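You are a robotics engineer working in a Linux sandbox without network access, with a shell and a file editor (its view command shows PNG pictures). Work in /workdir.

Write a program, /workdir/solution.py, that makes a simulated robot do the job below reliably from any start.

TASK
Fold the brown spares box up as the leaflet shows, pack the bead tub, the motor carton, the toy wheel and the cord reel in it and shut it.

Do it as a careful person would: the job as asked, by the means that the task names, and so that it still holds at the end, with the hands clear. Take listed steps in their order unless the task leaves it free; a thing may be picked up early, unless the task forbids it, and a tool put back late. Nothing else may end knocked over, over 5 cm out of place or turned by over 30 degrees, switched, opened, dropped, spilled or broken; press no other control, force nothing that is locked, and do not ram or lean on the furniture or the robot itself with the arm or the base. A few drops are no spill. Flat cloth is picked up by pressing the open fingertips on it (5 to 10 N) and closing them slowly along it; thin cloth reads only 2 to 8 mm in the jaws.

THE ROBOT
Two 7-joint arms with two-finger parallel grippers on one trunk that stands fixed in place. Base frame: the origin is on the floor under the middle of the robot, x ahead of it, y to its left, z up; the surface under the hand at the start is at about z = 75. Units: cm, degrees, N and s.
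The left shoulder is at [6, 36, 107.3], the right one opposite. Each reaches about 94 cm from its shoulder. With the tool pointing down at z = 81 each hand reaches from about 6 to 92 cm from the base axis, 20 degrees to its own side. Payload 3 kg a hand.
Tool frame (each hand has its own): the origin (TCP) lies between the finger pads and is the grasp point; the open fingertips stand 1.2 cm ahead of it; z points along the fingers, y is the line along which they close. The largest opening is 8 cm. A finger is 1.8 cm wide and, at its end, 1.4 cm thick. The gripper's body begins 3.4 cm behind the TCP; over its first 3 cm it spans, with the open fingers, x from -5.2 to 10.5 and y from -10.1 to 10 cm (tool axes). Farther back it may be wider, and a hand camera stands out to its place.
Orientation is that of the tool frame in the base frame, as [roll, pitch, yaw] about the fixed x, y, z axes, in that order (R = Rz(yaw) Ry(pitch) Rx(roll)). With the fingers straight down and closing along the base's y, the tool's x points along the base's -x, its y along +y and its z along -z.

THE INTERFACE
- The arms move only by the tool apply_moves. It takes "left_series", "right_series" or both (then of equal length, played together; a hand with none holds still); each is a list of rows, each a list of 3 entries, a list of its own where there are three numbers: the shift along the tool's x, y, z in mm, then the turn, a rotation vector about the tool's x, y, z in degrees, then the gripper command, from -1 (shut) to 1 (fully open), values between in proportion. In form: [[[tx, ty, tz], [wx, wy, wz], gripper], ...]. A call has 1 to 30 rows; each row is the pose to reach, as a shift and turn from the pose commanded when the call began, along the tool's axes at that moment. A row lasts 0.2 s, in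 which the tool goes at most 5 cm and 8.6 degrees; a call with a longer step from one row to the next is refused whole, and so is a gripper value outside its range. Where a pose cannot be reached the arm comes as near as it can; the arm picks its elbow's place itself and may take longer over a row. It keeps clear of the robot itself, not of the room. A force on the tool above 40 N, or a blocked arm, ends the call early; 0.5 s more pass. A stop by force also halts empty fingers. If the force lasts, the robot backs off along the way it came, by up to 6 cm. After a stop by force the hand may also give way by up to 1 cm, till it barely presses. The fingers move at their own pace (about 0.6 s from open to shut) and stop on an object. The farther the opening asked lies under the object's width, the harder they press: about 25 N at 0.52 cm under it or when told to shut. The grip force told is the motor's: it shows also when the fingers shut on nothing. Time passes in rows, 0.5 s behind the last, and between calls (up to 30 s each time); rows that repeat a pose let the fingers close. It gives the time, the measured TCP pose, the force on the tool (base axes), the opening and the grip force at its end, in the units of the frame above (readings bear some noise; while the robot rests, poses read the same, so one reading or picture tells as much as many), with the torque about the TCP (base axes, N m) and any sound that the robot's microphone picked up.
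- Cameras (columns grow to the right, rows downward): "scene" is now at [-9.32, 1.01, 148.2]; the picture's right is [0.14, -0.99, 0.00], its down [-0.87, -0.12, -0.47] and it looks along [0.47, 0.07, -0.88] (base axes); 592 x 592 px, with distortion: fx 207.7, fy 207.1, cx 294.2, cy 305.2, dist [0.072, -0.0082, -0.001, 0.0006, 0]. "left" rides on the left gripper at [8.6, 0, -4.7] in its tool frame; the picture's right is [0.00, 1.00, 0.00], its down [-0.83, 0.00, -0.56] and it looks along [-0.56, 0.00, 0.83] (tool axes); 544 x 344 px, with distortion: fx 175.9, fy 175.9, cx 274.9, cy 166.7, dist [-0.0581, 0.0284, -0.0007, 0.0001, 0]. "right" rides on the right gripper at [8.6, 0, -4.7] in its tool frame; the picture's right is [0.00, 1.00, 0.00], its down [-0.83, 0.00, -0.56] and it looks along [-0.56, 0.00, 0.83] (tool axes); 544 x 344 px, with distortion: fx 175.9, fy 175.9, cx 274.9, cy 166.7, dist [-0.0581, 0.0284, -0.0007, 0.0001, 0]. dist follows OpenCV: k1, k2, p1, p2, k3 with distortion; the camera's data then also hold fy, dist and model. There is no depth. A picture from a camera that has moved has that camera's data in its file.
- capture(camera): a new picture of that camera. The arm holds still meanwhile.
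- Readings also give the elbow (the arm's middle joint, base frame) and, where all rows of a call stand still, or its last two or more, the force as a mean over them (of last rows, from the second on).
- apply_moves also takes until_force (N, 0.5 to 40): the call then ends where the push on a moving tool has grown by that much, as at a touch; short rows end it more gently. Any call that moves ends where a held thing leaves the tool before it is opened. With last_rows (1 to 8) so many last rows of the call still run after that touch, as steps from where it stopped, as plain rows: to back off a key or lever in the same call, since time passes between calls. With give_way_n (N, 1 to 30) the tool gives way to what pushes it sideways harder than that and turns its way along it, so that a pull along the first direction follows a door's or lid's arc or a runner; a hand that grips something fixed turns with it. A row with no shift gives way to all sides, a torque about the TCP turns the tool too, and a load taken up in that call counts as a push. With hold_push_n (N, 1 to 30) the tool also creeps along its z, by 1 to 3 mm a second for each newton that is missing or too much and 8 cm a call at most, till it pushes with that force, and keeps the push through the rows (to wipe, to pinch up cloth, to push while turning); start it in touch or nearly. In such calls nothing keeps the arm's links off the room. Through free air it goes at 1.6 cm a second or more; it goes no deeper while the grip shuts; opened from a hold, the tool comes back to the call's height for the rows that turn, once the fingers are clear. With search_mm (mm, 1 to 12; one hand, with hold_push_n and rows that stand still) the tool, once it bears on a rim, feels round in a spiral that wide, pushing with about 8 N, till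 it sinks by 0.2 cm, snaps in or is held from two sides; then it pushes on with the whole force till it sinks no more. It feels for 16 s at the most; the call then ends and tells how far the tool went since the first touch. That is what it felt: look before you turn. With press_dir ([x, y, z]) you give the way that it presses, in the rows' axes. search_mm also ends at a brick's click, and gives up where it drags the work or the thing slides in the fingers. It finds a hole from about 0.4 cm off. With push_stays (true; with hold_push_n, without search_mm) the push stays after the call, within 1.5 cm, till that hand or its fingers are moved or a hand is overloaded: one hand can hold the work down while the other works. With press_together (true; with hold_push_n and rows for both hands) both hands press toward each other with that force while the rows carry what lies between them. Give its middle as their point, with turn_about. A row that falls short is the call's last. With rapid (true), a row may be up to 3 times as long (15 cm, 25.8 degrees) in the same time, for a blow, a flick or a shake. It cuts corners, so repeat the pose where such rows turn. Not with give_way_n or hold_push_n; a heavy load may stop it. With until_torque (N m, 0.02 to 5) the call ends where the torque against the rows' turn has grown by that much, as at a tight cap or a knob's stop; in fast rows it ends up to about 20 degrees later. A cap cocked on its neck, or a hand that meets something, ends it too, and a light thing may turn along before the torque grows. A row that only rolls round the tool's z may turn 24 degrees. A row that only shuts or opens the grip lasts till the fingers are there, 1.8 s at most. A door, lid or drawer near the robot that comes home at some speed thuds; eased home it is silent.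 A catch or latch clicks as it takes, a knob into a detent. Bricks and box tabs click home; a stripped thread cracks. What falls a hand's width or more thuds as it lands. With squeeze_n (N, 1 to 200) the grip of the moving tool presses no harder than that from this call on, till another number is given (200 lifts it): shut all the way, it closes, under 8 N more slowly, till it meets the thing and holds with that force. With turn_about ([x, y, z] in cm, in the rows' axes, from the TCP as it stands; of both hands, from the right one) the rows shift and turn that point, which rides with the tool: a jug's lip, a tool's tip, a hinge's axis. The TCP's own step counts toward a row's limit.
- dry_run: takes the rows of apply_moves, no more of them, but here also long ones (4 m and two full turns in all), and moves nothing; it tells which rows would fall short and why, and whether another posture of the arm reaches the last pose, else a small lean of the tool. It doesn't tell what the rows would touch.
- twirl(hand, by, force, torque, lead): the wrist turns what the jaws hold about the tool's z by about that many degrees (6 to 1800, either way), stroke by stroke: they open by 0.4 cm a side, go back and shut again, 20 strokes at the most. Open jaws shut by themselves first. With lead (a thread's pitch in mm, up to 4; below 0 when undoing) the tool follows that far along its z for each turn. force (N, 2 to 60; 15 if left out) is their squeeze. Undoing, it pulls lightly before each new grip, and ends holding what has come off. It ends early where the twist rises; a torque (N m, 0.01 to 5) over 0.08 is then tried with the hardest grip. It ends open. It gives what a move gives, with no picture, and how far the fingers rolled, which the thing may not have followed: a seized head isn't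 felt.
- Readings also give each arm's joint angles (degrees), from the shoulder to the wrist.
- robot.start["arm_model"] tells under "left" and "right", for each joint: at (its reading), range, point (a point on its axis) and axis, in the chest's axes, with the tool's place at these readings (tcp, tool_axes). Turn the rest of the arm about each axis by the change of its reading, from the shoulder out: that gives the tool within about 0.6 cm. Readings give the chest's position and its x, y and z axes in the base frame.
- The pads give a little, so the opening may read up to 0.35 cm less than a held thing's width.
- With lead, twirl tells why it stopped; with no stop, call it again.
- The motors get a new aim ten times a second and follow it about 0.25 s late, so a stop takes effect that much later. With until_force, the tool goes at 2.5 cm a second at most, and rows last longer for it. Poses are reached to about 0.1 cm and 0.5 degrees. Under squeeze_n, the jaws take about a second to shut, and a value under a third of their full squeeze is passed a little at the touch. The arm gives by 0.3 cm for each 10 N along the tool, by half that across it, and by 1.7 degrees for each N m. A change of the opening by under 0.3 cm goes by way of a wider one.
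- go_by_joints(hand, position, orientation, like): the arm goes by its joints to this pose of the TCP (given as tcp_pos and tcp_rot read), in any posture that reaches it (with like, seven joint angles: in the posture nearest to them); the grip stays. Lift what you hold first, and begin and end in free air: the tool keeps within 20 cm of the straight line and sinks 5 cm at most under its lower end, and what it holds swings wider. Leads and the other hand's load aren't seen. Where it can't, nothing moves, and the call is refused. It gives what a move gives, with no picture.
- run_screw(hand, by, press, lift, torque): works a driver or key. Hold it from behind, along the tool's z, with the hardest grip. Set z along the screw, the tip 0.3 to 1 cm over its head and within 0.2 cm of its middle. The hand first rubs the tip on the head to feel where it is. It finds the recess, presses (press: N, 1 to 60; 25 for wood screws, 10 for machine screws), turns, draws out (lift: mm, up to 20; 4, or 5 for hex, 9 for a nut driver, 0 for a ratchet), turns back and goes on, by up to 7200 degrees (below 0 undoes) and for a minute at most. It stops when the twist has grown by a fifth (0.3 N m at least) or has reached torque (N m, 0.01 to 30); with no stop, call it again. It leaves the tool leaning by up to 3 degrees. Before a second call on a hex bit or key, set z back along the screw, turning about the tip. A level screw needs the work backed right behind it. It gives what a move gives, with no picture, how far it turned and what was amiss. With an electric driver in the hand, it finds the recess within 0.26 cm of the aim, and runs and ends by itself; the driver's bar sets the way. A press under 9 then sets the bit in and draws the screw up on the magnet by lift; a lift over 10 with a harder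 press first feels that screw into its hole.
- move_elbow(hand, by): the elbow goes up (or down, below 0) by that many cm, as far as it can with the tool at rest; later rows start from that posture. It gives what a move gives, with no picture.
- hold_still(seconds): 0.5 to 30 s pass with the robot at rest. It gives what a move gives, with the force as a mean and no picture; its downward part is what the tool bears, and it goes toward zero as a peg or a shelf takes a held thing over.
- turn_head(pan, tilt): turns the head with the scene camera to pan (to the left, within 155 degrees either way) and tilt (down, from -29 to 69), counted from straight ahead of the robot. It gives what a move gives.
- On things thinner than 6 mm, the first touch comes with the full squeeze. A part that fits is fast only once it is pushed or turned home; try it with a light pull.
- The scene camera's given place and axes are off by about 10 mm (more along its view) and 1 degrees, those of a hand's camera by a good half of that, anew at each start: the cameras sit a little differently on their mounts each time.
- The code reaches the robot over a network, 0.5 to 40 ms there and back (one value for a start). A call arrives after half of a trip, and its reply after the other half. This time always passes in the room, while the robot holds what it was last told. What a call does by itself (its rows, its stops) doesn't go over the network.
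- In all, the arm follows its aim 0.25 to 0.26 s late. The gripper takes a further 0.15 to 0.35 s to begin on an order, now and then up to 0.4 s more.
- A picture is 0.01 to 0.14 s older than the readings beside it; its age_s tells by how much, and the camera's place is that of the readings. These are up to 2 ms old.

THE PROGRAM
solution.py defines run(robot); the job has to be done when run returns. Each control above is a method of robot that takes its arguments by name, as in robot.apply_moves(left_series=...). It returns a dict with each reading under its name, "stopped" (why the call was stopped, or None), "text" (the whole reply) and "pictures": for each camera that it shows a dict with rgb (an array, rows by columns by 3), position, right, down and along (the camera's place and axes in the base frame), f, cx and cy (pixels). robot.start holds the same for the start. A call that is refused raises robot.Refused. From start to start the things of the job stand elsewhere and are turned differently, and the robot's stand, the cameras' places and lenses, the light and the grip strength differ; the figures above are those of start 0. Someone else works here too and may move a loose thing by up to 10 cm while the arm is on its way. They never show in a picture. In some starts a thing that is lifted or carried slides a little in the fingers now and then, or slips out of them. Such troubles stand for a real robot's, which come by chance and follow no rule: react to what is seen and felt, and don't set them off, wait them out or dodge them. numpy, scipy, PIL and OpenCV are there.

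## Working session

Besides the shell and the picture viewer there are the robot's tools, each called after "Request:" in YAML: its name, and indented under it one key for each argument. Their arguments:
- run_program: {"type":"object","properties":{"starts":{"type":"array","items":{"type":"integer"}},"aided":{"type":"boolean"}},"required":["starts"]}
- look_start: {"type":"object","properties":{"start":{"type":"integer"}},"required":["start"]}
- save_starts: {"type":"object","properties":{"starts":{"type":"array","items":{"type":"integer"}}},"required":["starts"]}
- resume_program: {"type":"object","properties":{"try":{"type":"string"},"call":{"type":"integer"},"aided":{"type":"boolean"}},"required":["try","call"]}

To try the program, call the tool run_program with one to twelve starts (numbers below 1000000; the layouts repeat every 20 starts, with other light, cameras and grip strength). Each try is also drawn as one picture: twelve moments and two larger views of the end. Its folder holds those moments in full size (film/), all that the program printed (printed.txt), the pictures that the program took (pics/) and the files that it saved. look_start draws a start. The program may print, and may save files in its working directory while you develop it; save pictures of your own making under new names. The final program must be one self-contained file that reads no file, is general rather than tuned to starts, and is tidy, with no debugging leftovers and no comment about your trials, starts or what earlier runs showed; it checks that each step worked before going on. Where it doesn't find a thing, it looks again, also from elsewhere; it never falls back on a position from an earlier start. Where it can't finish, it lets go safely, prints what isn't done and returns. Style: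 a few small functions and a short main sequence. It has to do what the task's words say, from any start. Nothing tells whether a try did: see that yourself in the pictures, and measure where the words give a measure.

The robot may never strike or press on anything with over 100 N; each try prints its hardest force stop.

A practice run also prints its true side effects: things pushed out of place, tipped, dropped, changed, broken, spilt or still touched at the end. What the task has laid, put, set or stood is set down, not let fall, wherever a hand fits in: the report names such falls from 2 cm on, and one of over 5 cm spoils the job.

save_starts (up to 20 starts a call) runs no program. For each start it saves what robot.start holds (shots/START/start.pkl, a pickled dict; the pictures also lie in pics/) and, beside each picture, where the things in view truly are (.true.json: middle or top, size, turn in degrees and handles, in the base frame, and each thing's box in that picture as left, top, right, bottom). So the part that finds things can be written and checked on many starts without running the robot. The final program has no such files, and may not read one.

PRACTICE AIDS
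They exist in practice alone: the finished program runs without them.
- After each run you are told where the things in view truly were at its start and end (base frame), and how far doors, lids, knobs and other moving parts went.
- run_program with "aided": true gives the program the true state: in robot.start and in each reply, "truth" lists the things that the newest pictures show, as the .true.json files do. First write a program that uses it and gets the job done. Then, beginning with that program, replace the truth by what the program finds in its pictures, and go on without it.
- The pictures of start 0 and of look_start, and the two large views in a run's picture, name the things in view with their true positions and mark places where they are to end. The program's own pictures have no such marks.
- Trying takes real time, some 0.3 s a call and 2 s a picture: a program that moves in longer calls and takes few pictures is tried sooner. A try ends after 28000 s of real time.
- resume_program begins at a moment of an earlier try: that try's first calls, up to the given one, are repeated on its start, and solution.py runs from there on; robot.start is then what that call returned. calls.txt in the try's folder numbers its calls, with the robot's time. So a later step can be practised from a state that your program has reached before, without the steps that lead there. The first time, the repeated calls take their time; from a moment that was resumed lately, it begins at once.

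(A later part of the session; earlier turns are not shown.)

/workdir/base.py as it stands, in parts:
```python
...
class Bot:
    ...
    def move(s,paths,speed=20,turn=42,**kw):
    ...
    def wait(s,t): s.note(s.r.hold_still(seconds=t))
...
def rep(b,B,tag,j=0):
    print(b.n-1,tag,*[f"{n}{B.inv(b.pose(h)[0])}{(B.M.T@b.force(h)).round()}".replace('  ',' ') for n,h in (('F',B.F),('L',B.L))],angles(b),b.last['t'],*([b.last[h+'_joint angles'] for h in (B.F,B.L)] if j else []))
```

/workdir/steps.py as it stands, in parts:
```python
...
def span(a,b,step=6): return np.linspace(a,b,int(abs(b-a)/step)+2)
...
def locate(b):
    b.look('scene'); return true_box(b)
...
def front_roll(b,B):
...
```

Request:
resume_program:
  try: "024_start19"
  call: 8
  aided: true

```text
start 19: the program ran to its end; ended at 44 s after 14 calls; force stops 1, the hardest at 40 N; side effects: spares is still touched; spares right side is still touched; picture: runs/036_start19/film.png
truly, at the start (base frame, cm): brown spares box middle [43.0, 5.1, 75.1], turned 178.0 degrees; bead tub middle [36.4, 36.9, 76.3], turned -175.0 degrees; brown spares box inside top [43.0, 4.9, 75.3], turned 178.0 degrees; motor carton middle [49.3, 29.8, 76.3], turned 25.0 degrees; toy wheel middle [61.5, -30.0, 76.0], turned -68.0 degrees; cord reel middle [35.8, -35.2, 76.3], turned -31.0 degrees; brown spares box left lid wing middle [52.6, -16.7, 75.1], turned to 0.0 degrees (shut 90.0, open 0.0); brown spares box lid flap middle [42.1, -25.9, 75.1], turned to 0.0 degrees (shut 90.0, open 0.0); leaflet middle [73.6, 10.3, 88.3], turned -100.0 degrees; brown spares box left front ear middle [54.5, 15.5, 75.1], turned to -0.0 degrees (shut 90.0, open 0.0); brown spares box lid middle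 [42.4, -16.1, 75.1], turned to 0.0 degrees (shut 90.0, open 0.0); brown spares box inner wall middle [43.4, 21.8, 75.1], turned to -0.0 degrees (shut 90.0, open 0.0); brown spares box left back ear middle [54.0, -6.0, 75.1], turned to 0.0 degrees (shut 90.0, open 0.0); brown spares box wall top middle [43.3, 18.9, 75.1], turned to -0.0 degrees (shut 90.0, open 0.0); brown spares box front wall middle [43.3, 15.9, 75.1], turned to -0.0 degrees (shut 90.0, open 0.0); brown spares box back wall middle [42.7, -5.8, 75.1], turned to -0.0 degrees (shut 90.0, open 0.0)
truly, at the end (base frame, cm): brown spares box middle [37.2, 4.7, 75.1], turned -179.0 degrees; bead tub middle [36.4, 36.9, 76.3], turned -175.0 degrees; brown spares box inside top [37.2, 4.5, 75.3], turned -179.0 degrees; motor carton middle [49.3, 29.8, 76.3], turned 25.0 degrees; toy wheel middle [61.5, -30.0, 76.0], turned -68.0 degrees; cord reel middle [35.8, -35.2, 76.3], turned -31.0 degrees; brown spares box right side middle [30.2, 4.5, 77.3], turned to 128.0 degrees (shut 90.0, open 0.0); brown spares box left side middle [48.5, 4.9, 75.7], turned to 12.8 degrees (shut 90.0, open 0.0); brown spares box right back ear middle [30.4, -6.2, 77.3], turned to -0.4 degrees (shut 90.0, open 0.0); brown spares box front wall middle [37.0, 15.5, 75.2], turned to 0.6 degrees (shut 90.0, open 0.0); brown spares box left front ear middle [48.2, 15.7, 75.7], turned to 0.2 degrees (shut 90.0, open 0.0); brown spares box back wall middle [37.4, -6.1, 75.1], turned to 0.0 degrees (shut 90.0, open 0.0); brown spares box left back ear middle [48.7, -5.8, 75.7], turned to 0.2 degrees (shut 90.0, open 0.0); brown spares box right front ear middle [29.9, 15.3, 77.3], turned to -0.9 degrees (shut 90.0, open 0.0); brown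 spares box wall top middle [36.9, 18.5, 75.2], turned to -0.0 degrees (shut 90.0, open 0.0); brown spares box inner wall middle [36.9, 21.4, 75.2], turned to -0.0 degrees (shut 90.0, open 0.0)
truly, parts that move: brown spares box left lid wing turns from 90 (shut) to 0 (open) degrees: 0 at the start, 0 to 0 on the way, 0 at the end; brown spares box lid flap turns from 90 (shut) to 0 (open) degrees: 0 at the start, 0 to 0 on the way, 0 at the end; brown spares box left front ear turns from 90 (shut) to 0 (open) degrees: -0 at the start, -0 to 0.2 on the way, 0.2 at the end; brown spares box lid turns from 90 (shut) to 0 (open) degrees: 0 at the start, 0 to 0 on the way, 0 at the end; brown spares box inner wall turns from 90 (shut) to 0 (open) degrees: -0 at the start, -0 to -0 on the way, -0 at the end; brown spares box left back ear turns from 90 (shut) to 0 (open) degrees: 0 at the start, 0 to 0.2 on the way, 0.2 at the end; brown spares box wall top turns from 90 (shut) to 0 (open) degrees: -0 at the start, -0 to -0 on the way, -0 at the end; brown spares box front wall turns from 90 (shut) to 0 (open) degrees: -0 at the start, -0 to 1.5 on the way, 0.6 at the end
4 T ready F[-10.7 -0.  1.6][ 6. -5. 19.] L[14.7 2. -0.8][0. 0. 0.] box[36.0,4.8,75.1],-179,0 23.9
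7 T58 F[-10.8 -0.  1.7][ 3. -4. 20.] L[ 8.5 2. 15.2][3. 1. 0.] BW=14 LS=41 RS=6 box[38.3,4.8,81.0],-179,42 28.6
10 T done F[-10.8 -0.  4.9][-1. -1. 0.] L[14.8 2. -0.8][-0. 0. 0.] LS=13 RS=1 box[36.0,4.8,75.1],-179,0 33.9
12 hold F[-6.2 -0.1 1.6][ 6. -4. 20.] L[14.8 2. -0.8][-0. 0. -0.] LS=13 RS=1 box[36.0,4.8,75.1],-179,0 36.4
  STOP 14 stopped in row 11 (left hand): the force on the tool passed its limit at 40 N (the reading
aborted
```

```bash
cd /workdir; ls; cat base.py; echo ------; cat steps.py; echo ------; cat m.py
```

```text
base.py
core.py
e1.py
e2.py
e3.py
e4.py
e5.py
e6.py
edge0.py
edges.json
geo.py
lib.py
m.py
pics
poses.json
runs
shots
show.py
solution.py
start0
steps.py
steps_old.py
v
import numpy as np, cv2, time
from scipy.spatial.transform import Rotation as Rot
np.set_printoptions(precision=1,suppress=True,linewidth=200)
A=lambda *a: np.array(a if len(a)>1 else a[0],float)
U,V,UP=np.eye(3)
sin=lambda d: np.sin(np.radians(d)); cos=lambda d: np.cos(np.radians(d))
def unit(v): v=np.array(v,float); return v/np.linalg.norm(v)
def rot(axis,deg): return Rot.from_rotvec(unit(axis)*np.radians(deg)).as_matrix()
def frame(z,x):
    z=unit(z); x=np.array(x,float); x=unit(x-z*(x@z)); return np.column_stack([x,np.cross(z,x),z])
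class Abort(Exception): pass
def run(robot):
    try: main(robot)
    except Abort: print('aborted')
class Bot:
    def __init__(s,robot):
        s.r=robot; s.last=robot.start; s.cmd={}; s.w={}; s.n=0; s.truth={}; s.stops=0; s.allow=0
        for h in ('left','right'):
            s.sync(h); s.w[h]=min(8,s.last[h+'_width']) if s.last[h+'_gripper_force']<5 else 0
        s.note(robot.start)
    def note(s,r):
        s.last={**s.last,**r}; s.n+=1
        for t in r.get('truth',[]) or []: s.truth[t['name'].replace('brown spares box ','')]=t
    def pose(s,h):
        return A(s.last[h+'_tcp_pos']),Rot.from_euler('xyz',s.last[h+'_tcp_rot'],degrees=True).as_matrix()
    def force(s,h): return A(s.last[h+'_ft_force'])
    def sync(s,h):
        p,R=s.pose(h); f=R.T@s.force(h)
        if np.linalg.norm(f)>2.5: p=p-R@(f*A(.015,.015,.03))
        s.cmd[h]=(p,R)
    def move(s,paths,speed=20,turn=42,**kw):
        cur={h:(*s.cmd[h],s.w[h]) for h in paths}; seq={h:[] for h in paths}
        for i in range(len(next(iter(paths.values())))):
            nxt={};n=1
            for h,path in paths.items():
                w=list(path[i])+[None]*3
                nxt[h]=p,R,g=[c if x is None else x for x,c in zip(w,cur[h])]
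                n=max(n,np.linalg.norm(p-cur[h][0])/(speed*.2),np.degrees(Rot.from_matrix(cur[h][1].T@R).magnitude())/(turn*.2))
            n=int(np.ceil(n-1e-6))
            for h in paths:
                (p0,R0,g0),(p1,R1,g1)=cur[h],nxt[h]; w=Rot.from_matrix(R0.T@R1).as_rotvec()
                for k in range(1,n+1): seq[h].append((p0+(p1-p0)*k/n,R0@Rot.from_rotvec(w*k/n).as_matrix(),g1))
            cur=nxt
        N=len(next(iter(seq.values())))
        for a in range(0,N,30):
            args={}
            for h in paths:
                p0,R0=s.cmd[h]
                args[h+'_series']=[[(R0.T@(p-p0)*10).tolist(),np.degrees(Rot.from_matrix(R0.T@R).as_rotvec()).tolist(),float(g/4-1)] for p,R,g in seq[h][a:a+30]]
            r=s.r.apply_moves(**args,**kw); s.note(r)
            for h in paths:
                p,R,g=seq[h][a:a+30][-1]; s.cmd[h]=(p,R); s.w[h]=g
                e=np.linalg.norm(s.pose(h)[0]-p); ea=np.degrees(Rot.from_matrix(s.pose(h)[1].T@R).magnitude())
                if r['stopped'] or 'hold_push_n' in kw or 'give_way_n' in kw: s.sync(h)
                elif e>.3+.04*np.linalg.norm(s.force(h)) or ea>4:
                    print('  off by',h,round(e,2),round(ea,1),s.last[h+'_joint angles'],''); s.sync(h); print(s.dry({h:[(p,R)]})); s.stops+=1
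            if s.stops>s.allow: raise Abort
            if r['stopped']:
                if 'until_force' not in kw or 'limit' in r['stopped']:
                    print('  STOP',s.n-1,r['stopped'][:90]); s.stops+=1
                    if s.stops>s.allow: raise Abort
                return r['stopped']
    def grip(s,h,w,**kw): s.move({h:[(None,None,w)]},**kw)
    def press(s,h,n,rows=3):
        s.move({h:[()]*rows},hold_push_n=n,press_dir=list(s.cmd[h][1].T@-UP))
    def dry(s,paths):
        args={}
        for h,path in paths.items():
            p0,R0=s.cmd[h]
            args[h+'_series']=[[(R0.T@(w[0]-p0)*10).tolist(),np.degrees(Rot.from_matrix(R0.T@w[1]).as_rotvec()).tolist(),s.w[h]/4-1] for w in path]
        r=s.r.dry_run(**args); s.n+=1; return r['text']
    def joints(s,h,p,R,**kw):
        r=s.r.go_by_joints(hand=h,position=list(map(float,p)),orientation=Rot.from_matrix(R).as_euler('xyz',degrees=True).tolist(),**kw); s.note(r); s.cmd[h]=(A(p),R)
    def look(s,cam):
        r=s.r.capture(camera=cam); s.note(r); return r['pictures'][cam]
    def wait(s,t): s.note(s.r.hold_still(seconds=t))
SHORT={'left side':'LS','right side':'RS','left front ear':'LFE','right front ear':'RFE','left back ear':'LBE','right back ear':'RBE','front wall':'FW','wall top':'WT','inner wall':'IW','back wall':'BW','lid':'LID','left lid wing':'LW','right lid wing':'RW','lid flap':'FL'}
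def angles(b):
    out=[]
    for t in b.last.get('truth',[]) or []:
        n=t['name'].replace('brown spares box ','')
        if n in SHORT and abs(t['now'])>1: out.append(f"{SHORT[n]}={t['now']:.0f}")
        if n=='brown spares box': out.append(f"box{t['centre']},{t['yaw']:.0f},{t['tilt']}".replace(' ',''))
    return ' '.join(sorted(out))
class Box:
    """u toward the robot, v toward the lid; side=+1 with the lid on the robot's right"""
    def __init__(s,x,y,yaw,side,z=75.):
        s.o=A(x,y,z); s.yaw=yaw; s.side=side; s.M=rot(UP,yaw)@np.diag([-1.,-side,1.])
        s.F,s.L=('left','right') if side>0 else ('right','left')
    def p(s,*q): return s.o+s.M@A(*q)
    def d(s,*q): return s.M@A(*q)
    def inv(s,p): return s.M.T@(A(p)-s.o)
    def tool(s,p,z,x,*w): return (s.p(p),frame(s.d(z),s.d(x)),*w)
def true_box(b):
    t=b.truth['brown spares box']; yaw=t['yaw']; side=1 if abs(yaw)>90 else -1
    return Box(t['centre'][0],t['centre'][1],(yaw+90)%180-90,side)
def axes(cam,lean=0,out=None,roll=0):
    """finger direction z, camera direction x, and e from the inner to the outer finger"""
    out=np.cross(UP,cam) if out is None else out
    z=out*sin(roll)-UP*cos(roll)
    return z*cos(lean)-cam*sin(lean),cam*cos(lean)+z*sin(lean),out*cos(roll)+UP*sin(roll)
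def tip(B,p,cam,lean=0,out=None,roll=0,w=None,off=0):
    """pose whose lowest fingertip edge, shifted by off along e, is at p"""
    z,x,e=axes(cam,lean,out,roll)
    return B.tool(A(p)-1.2*z-.9*np.sign(lean)*x-off*e,z,x,w)
def rep(b,B,tag,j=0):
    print(b.n-1,tag,*[f"{n}{B.inv(b.pose(h)[0])}{(B.M.T@b.force(h)).round()}".replace('  ',' ') for n,h in (('F',B.F),('L',B.L))],angles(b),b.last['t'],*([b.last[h+'_joint angles'] for h in (B.F,B.L)] if j else []))
------
def cage(B,z,gap):
    return {h:[tip(B,(s*(14.87+gap),4,z),U,w=8)] for h,s in ((B.L,1),(B.F,-1))}
def align(b,B,edge):
    b.move(cage(B,12,1.5),speed=25); b.move(cage(B,1,1.5)); b.move(cage(B,.15,1.2),speed=2); b.move(cage(B,.15,.15),speed=3)
    B=Box(edge+10.85,B.o[1],0,B.side)
    b.move(cage(B,.15,.15),speed=6,turn=20)
    b.move({h:cage(B,.15,1)[h]+cage(B,8,1)[h] for h in (B.F,B.L)})
    return B
def finger(B,p,out,lean,cam,w=None):
    """fingers spread across out, hand leaning toward out, lowest tip edge at p"""
    z=-out*sin(lean)-UP*cos(lean); face=-out*cos(lean)+UP*sin(lean)
    return B.tool(A(p)-1.2*z+.9*np.sign(lean)*face,z,cam*out,w)
def push(B,o,out,length,th,lean,cam,r=None,over=1.3):
    z=-out*sin(lean)-UP*cos(lean); face=-out*cos(lean)+UP*sin(lean)
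    along=out*cos(th)+UP*sin(th); n=-out*sin(th)+UP*cos(th); base=A(o)+UP*.15-.15*n
    if th<=90-lean: p=base+length*along+over*z-.9*face
    else: p=base+np.interp(th,(90,140),(length-over,r or length-over))*along-.9*face*np.sign(face@n)
    return B.tool(p-1.2*z,z,cam*out,None)
def span(a,b,step=6): return np.linspace(a,b,int(abs(b-a)/step)+2)
def hold(b,h,pose,n=22):
    p,R,w=pose
    b.move({h:[(p+UP*5,R,w),(p+UP*.6,R,w)]},speed=15); b.move({h:[(p-UP*n*.03,R,w)]},speed=3)
def rise(b,h,dz,speed=15):
    b.move({h:[(b.cmd[h][0]+UP*dz,)]},speed=speed)
def sides(b,B,out):
    F,L=B.F,B.L; near=lambda th: push(B,(8.65,2,0),U,5.32,th,32,-1,r=4.2)
    b.move({F:[finger(B,(-14,2,12),-V,0,1),finger(B,(-11.5,0,8),-U,10,1)],L:[finger(B,(17,2,12),V,0,1),finger(B,(17,2,6),U,32,-1)]},speed=25)
    p,R,_=near(-2); b.move({L:[(p+B.d(2,0,0),R),(p,R)]},speed=8)
    hold(b,F,finger(B,(-11.5,0,.3),-U,10,1)); rep(b,B,'T ready')
    tilt=lambda th: push(B,(-8.65,2,0),U,22.62,th,32,-1)
    b.move({L:[tilt(t) for t in span(0,30,3)]},speed=12); 
    b.move({L:[tilt(t) for t in span(30,44,3)]},speed=12); b.look('scene'); rep(b,B,'T58')
    b.move({L:[tilt(t) for t in span(42,0,3)]+[near(-2)]},speed=15)
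    rise(b,F,4,6); b.look('scene'); rep(b,B,'T done')
    hold(b,F,finger(B,(-7,0,.3),-U,10,1)); rep(b,B,'hold')
    b.move({L:[near(t) for t in span(0,130)]},speed=8); b.move({L:[near(t) for t in span(132,153,2)]}); b.wait(15); rep(b,B,'near')
    b.move({L:[near(t) for t in span(153,70)]},speed=10); rise(b,F,6); B=locate(b); rep(b,B,'near done')
    far=lambda th: push(B,(-8.65,0,0),-U,5.32,th,10,-1,r=4.2,over=np.interp(th,(12,25),(.7,1.3)))
    p,R,_=far(12)
    b.move({L:[finger(B,(17,2,8),U,10,-1),finger(B,(17,5,10),V,0,1),finger(B,(14,3,8),U,21,1)],F:[finger(B,(-10,-2,10),-U,0,1),finger(B,(-14,-4,10),-V,0,1),(p+B.d(-1,0,8),R)]},speed=25)
    b.move({L:[finger(B,(14,3,.3),U,21,1),finger(B,(10.6,3,.12),U,21,1)],F:[(p+B.d(-1,0,0),R)]*2},speed=10); rep(b,B,'far ready',1)
    b.move({F:[far(t) for t in span(12,130)]},speed=8); b.move({F:[far(t) for t in span(132,150,2)]}); b.wait(15); rep(b,B,'far')
    b.move({F:[far(t) for t in span(150,70)]},speed=10)
    b.move({F:[(b.cmd[F][0]+B.d(-1,-4,12),)]})
    b.move({L:[finger(B,(10.6-out,3,.3),U,21,1)]},speed=6)
    b.move({L:[(b.cmd[L][0]+B.d(3,0,0),),(b.cmd[L][0]+B.d(4,3,10),)]}); b.look('scene'); rep(b,B,'far done')
def locate(b):
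    b.look('scene'); return true_box(b)
def ear(b,su,sv,top=154):
    B=locate(b); h,g=(B.F,B.L) if sv<0 else (B.L,B.F)
    def at(th,z=4.3,du=0,w=None):
        d=sv*V*cos(th)-su*U*sin(th)
        return B.tool(A(su*(8.65+du),sv*7.82,z)+4.6*d,-UP,d,w)
    rest=lambda z: finger(B,(0,20 if sv<0 else -17,z),-sv*V,0,1,8)
    b.move({h:[at(0,10,1,4.5),at(0,4.3,1,4.5),at(0,4.3,0)],g:[rest(max(.6,B.inv(b.cmd[g][0])[2]-1.2)),rest(.6),rest(.6)]},speed=15); b.grip(h,0)
    b.move({g:[rest(-.05)]},speed=3)
    b.move({h:[at(t) for t in span(0,top,8)]}); b.wait(6); rep(b,B,'ear')
    b.move({h:[at(t) for t in span(top,88,8)]}); b.grip(h,3)
    b.move({h:[at(88,10)],g:[rest(.6)]})
def ears(b,B):
    F,L=B.F,B.L
    b.move({F:[finger(B,(0,-14,10),-V,0,1)],L:[finger(B,(0,20,8),V,0,1)]},speed=25)
    for su in (1,-1): ear(b,su,-1)
    b.move({F:[finger(B,(0,-17,9),-V,0,1,8)],L:[finger(B,(0,20,9),V,0,1)]})
    for su in (-1,1): ear(b,su,1)
    rise(b,F,8); b.look('scene'); rep(b,B,'ears')
def front_up(b,B):
    F,L=B.F,B.L
    grab=lambda du,z,w=None: B.tool((8.65+du,2,z),-UP,V,w)
    lifter=lambda th: push(B,(1,-8.15,0),-V,11.05,th,38,-1)
    low=lambda v,z=0: finger(B,(1,v,.3+z),-V,38,-1,0)
    b.move({L:[grab(1,10,4.5)],F:[finger(B,(1,-20,10),U,0,1,0)]},speed=25)
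    b.move({L:[grab(.3,10),grab(.3,2.8),grab(0,2.8)],F:[low(-24,6),low(-23),low(-23)]},speed=15); b.grip(L,0)
    b.move({L:[grab(0,9)]},speed=8); b.look('scene'); rep(b,B,'lifted',1)
    b.move({F:[low(-19.5)]},speed=6); rep(b,B,'under')
    b.move({F:[lifter(14),lifter(20)],L:[grab(0,6),grab(0,2.6)]},speed=5); rep(b,B,'down')
    b.move({F:[lifter(t) for t in span(20,90)]},speed=10); b.look('scene'); rep(b,B,'up',1)
    b.move({F:[lifter(t) for t in span(90,30)]},speed=12)
    b.move({F:[(b.cmd[F][0]+B.d(0,-4,0),)]}); rise(b,F,6)
    b.grip(L,4.5); b.move({L:[grab(.3,10)]}); b.look('scene'); rep(b,B,'front creased')

def ray(th): return -V*cos(th)+UP*sin(th)
def knee(fw,wt): return A(0,-8.15,.15)+5.3*ray(fw)+.67*ray(fw+wt)
def precrease(b,B):
    F,L=B.F,B.L
    def at(fw,wt,th,w=None,s=3.2): return B.tool(knee(fw,wt)+s*ray(th),-ray(th),U,w)
    def lift(th,s): return tip(B,A(0,-8.15,.15)+s*ray(th),U,0,-V,-25,3,1.5)
    p,R,w=lift(33,9.3)
    b.move({F:[(p+B.d(0,-3,6),R,w),(p+B.d(0,-1,0),R,w)],L:[finger(B,(0,22,10),V,15,1,8)]*2},speed=20)
    hold(b,L,finger(B,(0,22,.3),V,15,1),15)
    b.move({F:[lift(33,10),lift(45,9.6),lift(55,9),at(65,0,65)]},speed=8); rep(b,B,'entered'); b.grip(F,0); b.look('scene'); rep(b,B,'pinched')
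    b.move({F:[at(np.interp(t,(65,100),(65,35)),np.interp(t,(65,80),(0,12)),t) for t in span(65,135,5)]},speed=6,turn=25); b.look('scene'); rep(b,B,'creased',1)
    b.wait(4)
    b.move({F:[at(40,4,t) for t in span(130,90,5)]}); b.grip(F,4.3); b.move({F:[at(40,4,90,s=8)]}); b.look('scene'); rep(b,B,'free')
def front_roll(b,B):
    F,L=B.F,B.L; W=4.3
    def on(fw,wt,th,s=3.5):
        roll=np.interp(th,(190,240),(-20,0)); n=ray(th-90); e=axes(U,0,-V,roll)[2]
        p=knee(fw,wt)+ray(th)*s
        if th<200: return tip(B,p+n*(.15+.7*abs(n@e)),U,0,-V,roll,W,-W/2-.7)
        p=p+.15*n; w=min(W,(p[1]+8.35)/cos(roll))
        return tip(B,p,U,0,-V,roll,w,-w/2)
    state=lambda th: on(np.interp(th,(85,160),(40,90)),np.interp(th,(85,160,200,265),(3,8,13,70)),th)
    p,R,_=state(85)
    b.move({F:[(p+B.d(0,-2,5),R,W),(p+B.d(0,-2,0),R,W)]},speed=15)
    for a,c in ((85,160),(160,190),(190,215),(215,240),(240,265)):
        b.move({F:[state(t) for t in span(a,c,4)]},speed=5); b.look('scene'); rep(b,B,'tuck')
    rise(b,L,3)
    b.move({F:[B.tool((0,-7.82,3.3),-UP,U,0)]*3}); print(b.last['text'][-150:],b.last[F+'_width']); b.look(F); rep(b,B,'squeezed')
    b.move({F:[B.tool((0,-7.82,2.7),-UP,U,0)]},speed=1); print(b.last['text'][-150:],b.last[F+'_width']); b.look(F); rep(b,B,'pressed')
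    b.grip(F,4); b.move({F:[B.tool((0,-9,14),-UP,U)]}); b.look('scene'); b.look(F);rep(b,B,'rolled')
------
def main(robot):
    b=Bot(robot); b.allow=0; B=true_box(b)
    sides(b,B,7); B=true_box(b)
    ears(b,B); B=true_box(b)
    front_up(b,B); B=true_box(b)
    precrease(b,B); B=true_box(b)
    front_roll(b,B)
```

```bash
cd /workdir; ls v runs | head -80; cat show.py; cat runs/036_start19/printed.txt; tail -5 runs/036_start19/calls.txt
```

```text
runs:
002_start1
003_start0
004_start0
005_start12
006_start12
007_start12
008_start12
009_start12
010_start12
011_start12
012_start10
013_start10
014_start10
015_start13
016_start13
017_start12
018_start12
019_start19
020_start19
021_start19
022_start19
023_start19
024_start19
025_start19
026_start19
027_start19
028_start19
029_start19
030_start19
031_start19
032_start19
033_start19
034_start19
035_start19
036_start19

v:
a.png
all.png
s0_left.png
s0_right.png
s0_scene.png
import sys,cv2,glob,numpy as np,json
# show.py run [ids...] : mosaic of program pictures
d=glob.glob(f'/workdir/runs/{sys.argv[1]}*')[0]
fs=sorted(glob.glob(d+'/pics/*.png'))[3:]
a=sys.argv[2:]
if a and a[0] in('scene','left','right'): fs=[f for f in fs if a[0] in f.split('/')[-1]]; a=a[1:]
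if a: fs=eval(f'fs[{a[0]}]')
ims=[]
for f in fs:
    im=cv2.imread(f)
    if 'scene' in f:
        from lib import *
        p=load(f); u,v=proj(p,(52,0,80)); w=int(p['f']*0.42); h=int(w*344/544)
        im=cv2.resize(cv2.getRectSubPix(im,(2*w,2*h),(float(u),float(v))),(544,344),interpolation=cv2.INTER_CUBIC)
    else: im=im[::-1,::-1].copy()
    im=np.clip(im*1.25,0,255).astype('u1')
    cv2.putText(im,f.split('/')[-1][:-4],(3,14),0,0.5,(0,255,255),1); ims.append(im)
n=3 if len(ims)>4 else 2
while len(ims)%n: ims.append(ims[0]*0)
out=np.vstack([np.hstack(ims[i:i+n]) for i in range(0,len(ims),n)])
if n==2: out=cv2.resize(out,None,fx=1.4,fy=1.4,interpolation=cv2.INTER_CUBIC)
cv2.imwrite('/workdir/v/a.png',out)
4 T ready F[-10.7 -0.  1.6][ 6. -5. 19.] L[14.7 2. -0.8][0. 0. 0.] box[36.0,4.8,75.1],-179,0 23.9
7 T58 F[-10.8 -0.  1.7][ 3. -4. 20.] L[ 8.5 2. 15.2][3. 1. 0.] BW=14 LS=41 RS=6 box[38.3,4.8,81.0],-179,42 28.6
10 T done F[-10.8 -0.  4.9][-1. -1. 0.] L[14.8 2. -0.8][-0. 0. 0.] LS=13 RS=1 box[36.0,4.8,75.1],-179,0 33.9
12 hold F[-6.2 -0.1 1.6][ 6. -4. 20.] L[14.8 2. -0.8][-0. 0. -0.] LS=13 RS=1 box[36.0,4.8,75.1],-179,0 36.4
  STOP 14 stopped in row 11 (left hand): the force on the tool passed its limit at 40 N (the reading
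aborted
18 33.9 s capture
19 35.3 s apply_moves
20 36.4 s apply_moves
21 41.5 s apply_moves
22 44.2 s apply_moves
```

View /workdir/start0/pics/000_scene.png

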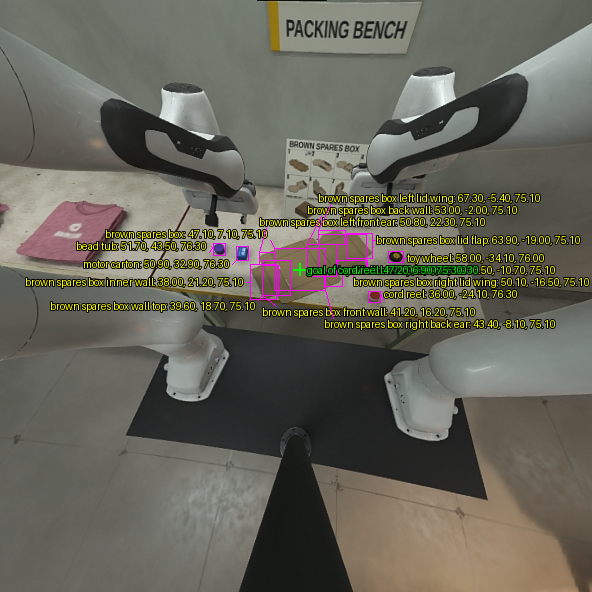

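```bash
cd /workdir; python - <<'E'
s=open('steps.py').read()
s=s.replace("b.move({L:[near(t) for t in span(0,130)]},speed=8); b.move({L:[near(t) for t in span(132,153,2)]}); b.wait(15)","b.move({L:[near(t) for t in span(0,90)]},speed=8); rep(b,B,'n90'); b.move({L:[near(t) for t in span(90,120,3)]},speed=3); rep(b,B,'n120'); b.move({L:[near(t) for t in span(120,153,2)]},speed=3); b.wait(15)")
open('steps.py','w').write(s)
E
cat base.py steps.py m.py > solution.py
```

```text
(no output)
```

Request:
resume_program:
  try: "024_start19"
  call: 8
  aided: true

```text
start 19: the program ran to its end; ended at 245 s after 97 calls; force stops 0; side effects: spares lid is still touched; picture: runs/037_start19/film.png
truly, at the start (base frame, cm): brown spares box middle [43.0, 5.1, 75.1], turned 178.0 degrees; bead tub middle [36.4, 36.9, 76.3], turned -175.0 degrees; brown spares box inside top [43.0, 4.9, 75.3], turned 178.0 degrees; motor carton middle [49.3, 29.8, 76.3], turned 25.0 degrees; toy wheel middle [61.5, -30.0, 76.0], turned -68.0 degrees; cord reel middle [35.8, -35.2, 76.3], turned -31.0 degrees; brown spares box left lid wing middle [52.6, -16.7, 75.1], turned to 0.0 degrees (shut 90.0, open 0.0); brown spares box lid flap middle [42.1, -25.9, 75.1], turned to 0.0 degrees (shut 90.0, open 0.0); leaflet middle [73.6, 10.3, 88.3], turned -100.0 degrees; brown spares box left front ear middle [54.5, 15.5, 75.1], turned to -0.0 degrees (shut 90.0, open 0.0); brown spares box lid middle [42.4, -16.1, 75.1], turned to 0.0 degrees (shut 90.0, open 0.0); brown spares box inner wall middle [43.4, 21.8, 75.1], turned to -0.0 degrees (shut 90.0, open 0.0); brown spares box left back ear middle [54.0, -6.0, 75.1], turned to 0.0 degrees (shut 90.0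, open 0.0); brown spares box wall top middle [43.3, 18.9, 75.1], turned to -0.0 degrees (shut 90.0, open 0.0); brown spares box front wall middle [43.3, 15.9, 75.1], turned to -0.0 degrees (shut 90.0, open 0.0); brown spares box back wall middle [42.7, -5.8, 75.1], turned to -0.0 degrees (shut 90.0, open 0.0)
truly, at the end (base frame, cm): brown spares box middle [42.7, 5.1, 75.2], turned -177.0 degrees; bead tub middle [36.4, 36.9, 76.3], turned -175.0 degrees; brown spares box inside top [42.7, 4.9, 75.3], turned -177.0 degrees; motor carton middle [49.3, 29.8, 76.3], turned 25.0 degrees; toy wheel middle [61.5, -30.0, 76.0], turned -68.0 degrees; cord reel middle [35.8, -35.2, 76.3], turned -31.0 degrees; brown spares box lid middle [43.7, -16.0, 75.1], turned to 0.0 degrees (shut 90.0, open 0.0); brown spares box inner wall middle [42.1, 18.0, 81.6], turned to 44.1 degrees (shut 90.0, open 0.0); brown spares box wall top middle [42.1, 17.6, 78.8], turned to 1.1 degrees (shut 90.0, open 0.0); brown spares box lid flap middle [44.2, -25.9, 75.1], turned to 0.1 degrees (shut 90.0, open 0.0); brown spares box right lid wing middle [33.5, -16.8, 75.2], turned to 0.3 degrees (shut 90.0, open 0.0); brown spares box left lid wing middle [53.9, -15.9, 75.2], turned to 1.2 degrees (shut 90.0, open 0.0); brown spares box front wall middle [42.2, 15.3, 76.9], turned to 40.0 degrees (shut 90.0, open 0.0); brown spares box back wall middle [43.2, -5.7, 75.1], turned to -0.0 degrees (shut 90.0, open 0.0); brown spares box right front ear middle [36.5, 12.7, 77.9], turned to 88.5 degrees (shut 90.0, open 0.0); brown spares box left front ear middle [48.3, 13.3, 78.1], turned to 88.2 degrees (shut 90.0, open 0.0)
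truly, parts that move: brown spares box left lid wing turns from 90 (shut) to 0 (open) degrees: 0 at the start, 0 to 1.3 on the way, 1.2 at the end; brown spares box lid flap turns from 90 (shut) to 0 (open) degrees: 0 at the start, 0 to 0.1 on the way, 0.1 at the end; brown spares box left front ear turns from 90 (shut) to 0 (open) degrees: -0 at the start, -11.4 to 149.9 on the way, 88.2 at the end; brown spares box lid turns from 90 (shut) to 0 (open) degrees: 0 at the start, 0 to 0.4 on the way, 0 at the end; brown spares box inner wall turns from 90 (shut) to 0 (open) degrees: -0 at the start, -0 to 82.7 on the way, 44.1 at the end; brown spares box left back ear turns from 90 (shut) to 0 (open) degrees: 0 at the start, -11.6 to 150.7 on the way, 88 at the end; brown spares box wall top turns from 90 (shut) to 0 (open) degrees: -0 at the start, -0.2 to 12.4 on the way, 1.1 at the end; brown spares box front wall turns from 90 (shut) to 0 (open) degrees: -0 at the start, -0.3 to 84.8 on the way, 40 at the end
, -36.8, -1.2, 106.5]
24 far F[-6.3 0.  3.8][-3. -1. 7.] L[10.4 3.  1.6][ 4. -1. 1.] LBE=-12 LFE=-11 LS=142 RBE=-6 RFE=-12 RS=93 box[35.9,4.8,75.1],-179,0 99.8
29 far done F[-12.3 -4.  16.8][ 0. -1. -0.] L[ 7.3 5.9 11.7][ 1. -1. 0.] LBE=-1 LFE=-1 LS=84 RBE=-9 RFE=-12 RS=87 box[43.2,4.7,75.1],-179,0 107.9
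36 ear F[ 6.5 -3.8 4.4][-3. -5. 5.] L[-0. 20.  1.5][ 2. 1. 11.] LBE=-1 LW=1 RFE=150 RS=89 box[43.1,4.7,75.1],-179,0 126.5
45 ear F[-6.5 -3.8 4.3][ 2. -2. 1.] L[-0.1 20.  1.5][-1. 1. 11.] LBE=-1 LFE=150 LS=88 LW=1 RFE=88 box[43.1,4.8,75.1],-179,0 149.0
55 ear F[ -0.2 -17.  1.5][-1. 0. 10.] L[-6.5 3.7 4.3][4. 3. 4.] LBE=151 LFE=88 LS=88 LW=1 RBE=-9 RFE=88 RS=87 box[43.2,4.7,75.1],-179,0 172.2
64 ear F[ 0. -16.9  1.5][ 2. 2. 10.] L[6.6 3.7 4.3][-3. 1. -1.] LBE=88 LFE=88 LS=85 RBE=150 RFE=88 RS=89 box[42.8,5.0,75.2],-177,0 193.7
69 ears F[ 0.2 -17.1  9.7][-0. 0. 0.] L[4.2 8. 9.9][ 1. -0. 0.] LBE=88 LFE=88 LS=85 RBE=86 RFE=88 RS=88 box[42.7,5.0,75.2],-177,0 199.5
74 lifted F[ 1.1 -23.1  1.8][ 1. 0. -1.] L[8.8 2. 8.9][ 0. -0. -1.] LBE=88 LFE=88 LS=85 RBE=86 RFE=88 RS=73 box[42.2,5.1,78.8],-177,17 208.4 [-3.6, 17.9, 7.2, 153.0, 84.0, 35.6, 15.2] [80.9, 15.0, -24.9, 141.6, 14.8, 25.3, -49.4]
75 under F[ 1.1 -19.6  1.8][ 0. -0. -0.] L[8.8 2. 8.9][ 1. 0. -0.] LBE=88 LFE=88 LS=85 RBE=86 RFE=88 RS=73 box[42.2,5.1,78.8],-177,17 209.6
76 down F[ 1.1 -19.3  3.2][-0. -0. -1.] L[8.7 2. 2.7][1. 0. 6.] FW=14 IW=6 LBE=88 LFE=88 LS=85 RBE=86 RFE=88 RS=91 WT=7 box[42.7,5.1,75.2],-177,1 211.6
78 up F[ 1.1 -9.7 10.3][-0. -1. -1.] L[8.7 2. 2.7][1. 1. 5.] FW=85 IW=6 LBE=88 LFE=89 LS=85 RBE=86 RFE=89 RS=90 WT=7 box[42.7,5.0,75.2],-177,0 214.7 [7.8, 4.1, 18.4, 153.8, 87.2, 31.1, 38.1] [76.0, 25.2, -18.0, 139.2, 25.0, 18.1, -56.9]
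84 front creased F[ 1. -22.5 10.9][1. 0. 1.] L[ 8.9 2.1 10. ][-0. 1. 0.] FW=40 IW=1 LBE=88 LFE=88 LS=84 RBE=86 RFE=88 RS=88 WT=1 box[42.6,5.0,75.1],-177,0 222.7
88 entered F[ 0.1 -12.  8.4][-0. -1. 0.] L[ 0.1 21.5 1.7][ 3. -0. 15.] FW=55 IW=2 LFE=88 LW=1 RFE=88 WT=2 box[42.6,5.0,75.2],-177,0 229.9
90 pinched F[ 0.1 -12.1  8.4][-0. -2. -0.] L[ 0.1 21.5 1.7][ 3. 0. 15.] FW=63 LFE=88 LW=1 RBE=86 RFE=88 WT=1 box[42.6,5.0,75.2],-177,1 231.1
92 creased F[ 0. -10.9  6.1][ 2. -1. 2.] L[ 0.1 21.5 1.7][ 2. -1. 14.] FW=37 IW=81 LFE=88 LW=1 RFE=88 WT=12 box[42.7,5.1,75.1],-177,0 234.8 [47.9, 22.4, -7.9, 133.1, -31.0, 59.1, 67.1] [52.2, 23.4, -19.8, 144.1, 75.8, 21.2, -131.9]
  off by left 0.48 3.5 [24.1, -1.6, 2.4, 157.2, 8.0, 22.8, 22.4] 
every row is in reach
aborted
```

```bash
cd /workdir; tail -18 runs/037_start19/calls.txt; python show.py 037 scene -4:
```

```text
88 218.4 s apply_moves
89 219.3 s apply_moves
90 221.8 s apply_moves
91 222.7 s apply_moves
92 222.8 s capture
93 225.9 s apply_moves
94 227.2 s apply_moves
95 228.2 s apply_moves
96 229.9 s apply_moves
97 231.1 s apply_moves
98 231.1 s capture
99 234.8 s apply_moves
100 234.9 s capture
101 239.4 s hold_still
102 242.1 s apply_moves
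103 243.2 s apply_moves
104 244.9 s apply_moves
105 244.9 s dry_run
```

View /workdir/runs/037_start19/film.png

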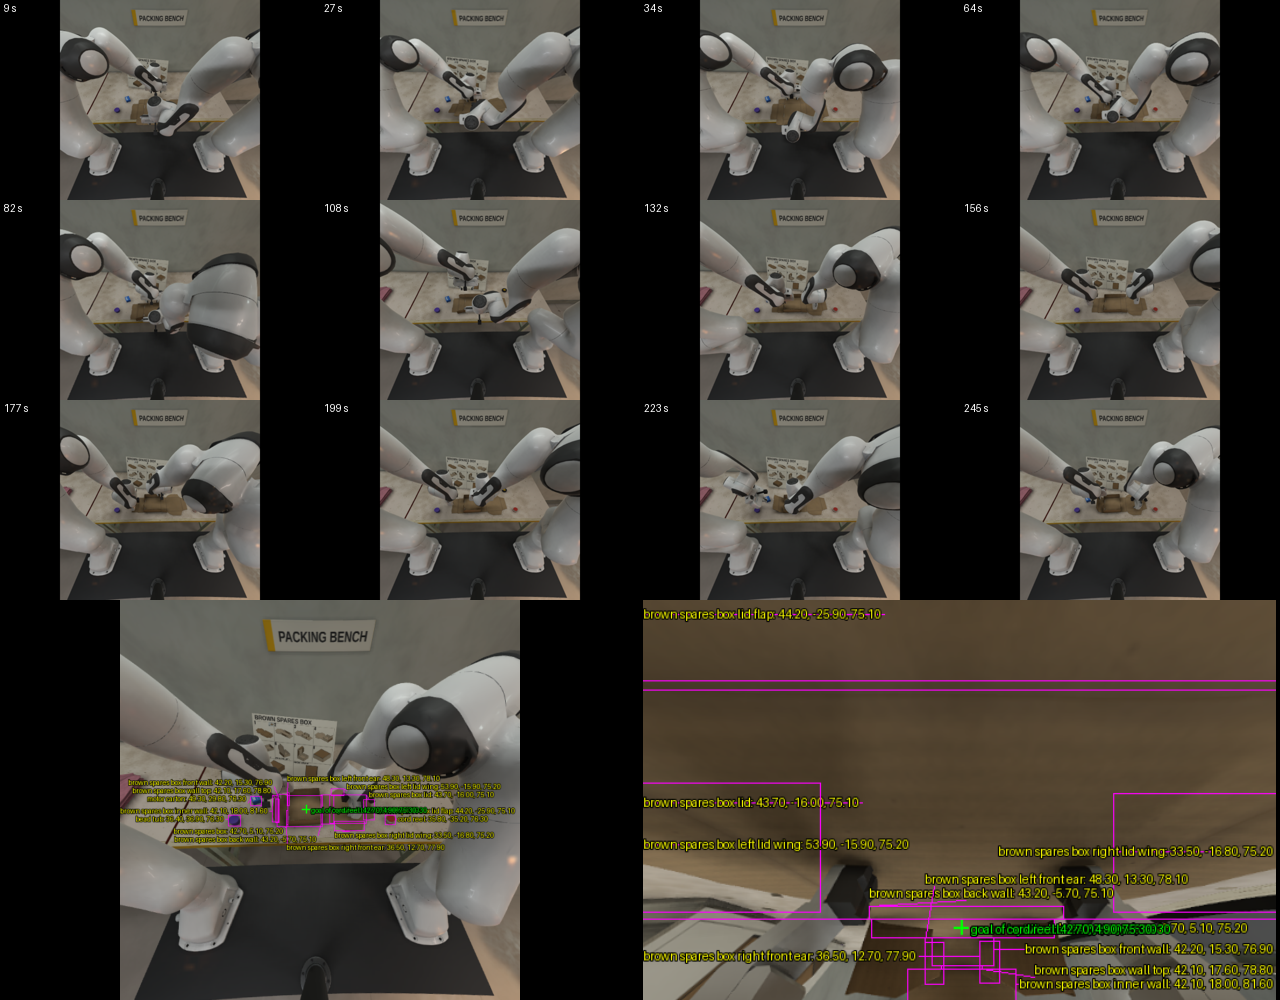

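```bash
cd /workdir; sed -i 's/elif e>.3+.04\*np.linalg.norm(s.force(h)) or ea>4:/elif e>.7+.04*np.linalg.norm(s.force(h)) or ea>6:/' base.py
cat > m.py <<'E'
def main(robot):
    b=Bot(robot); b.allow=0; B=locate(b); b.w[B.F]=4.3
    front_roll(b,B)
E
cat base.py steps.py m.py > solution.py
```

```text
(no output)
```

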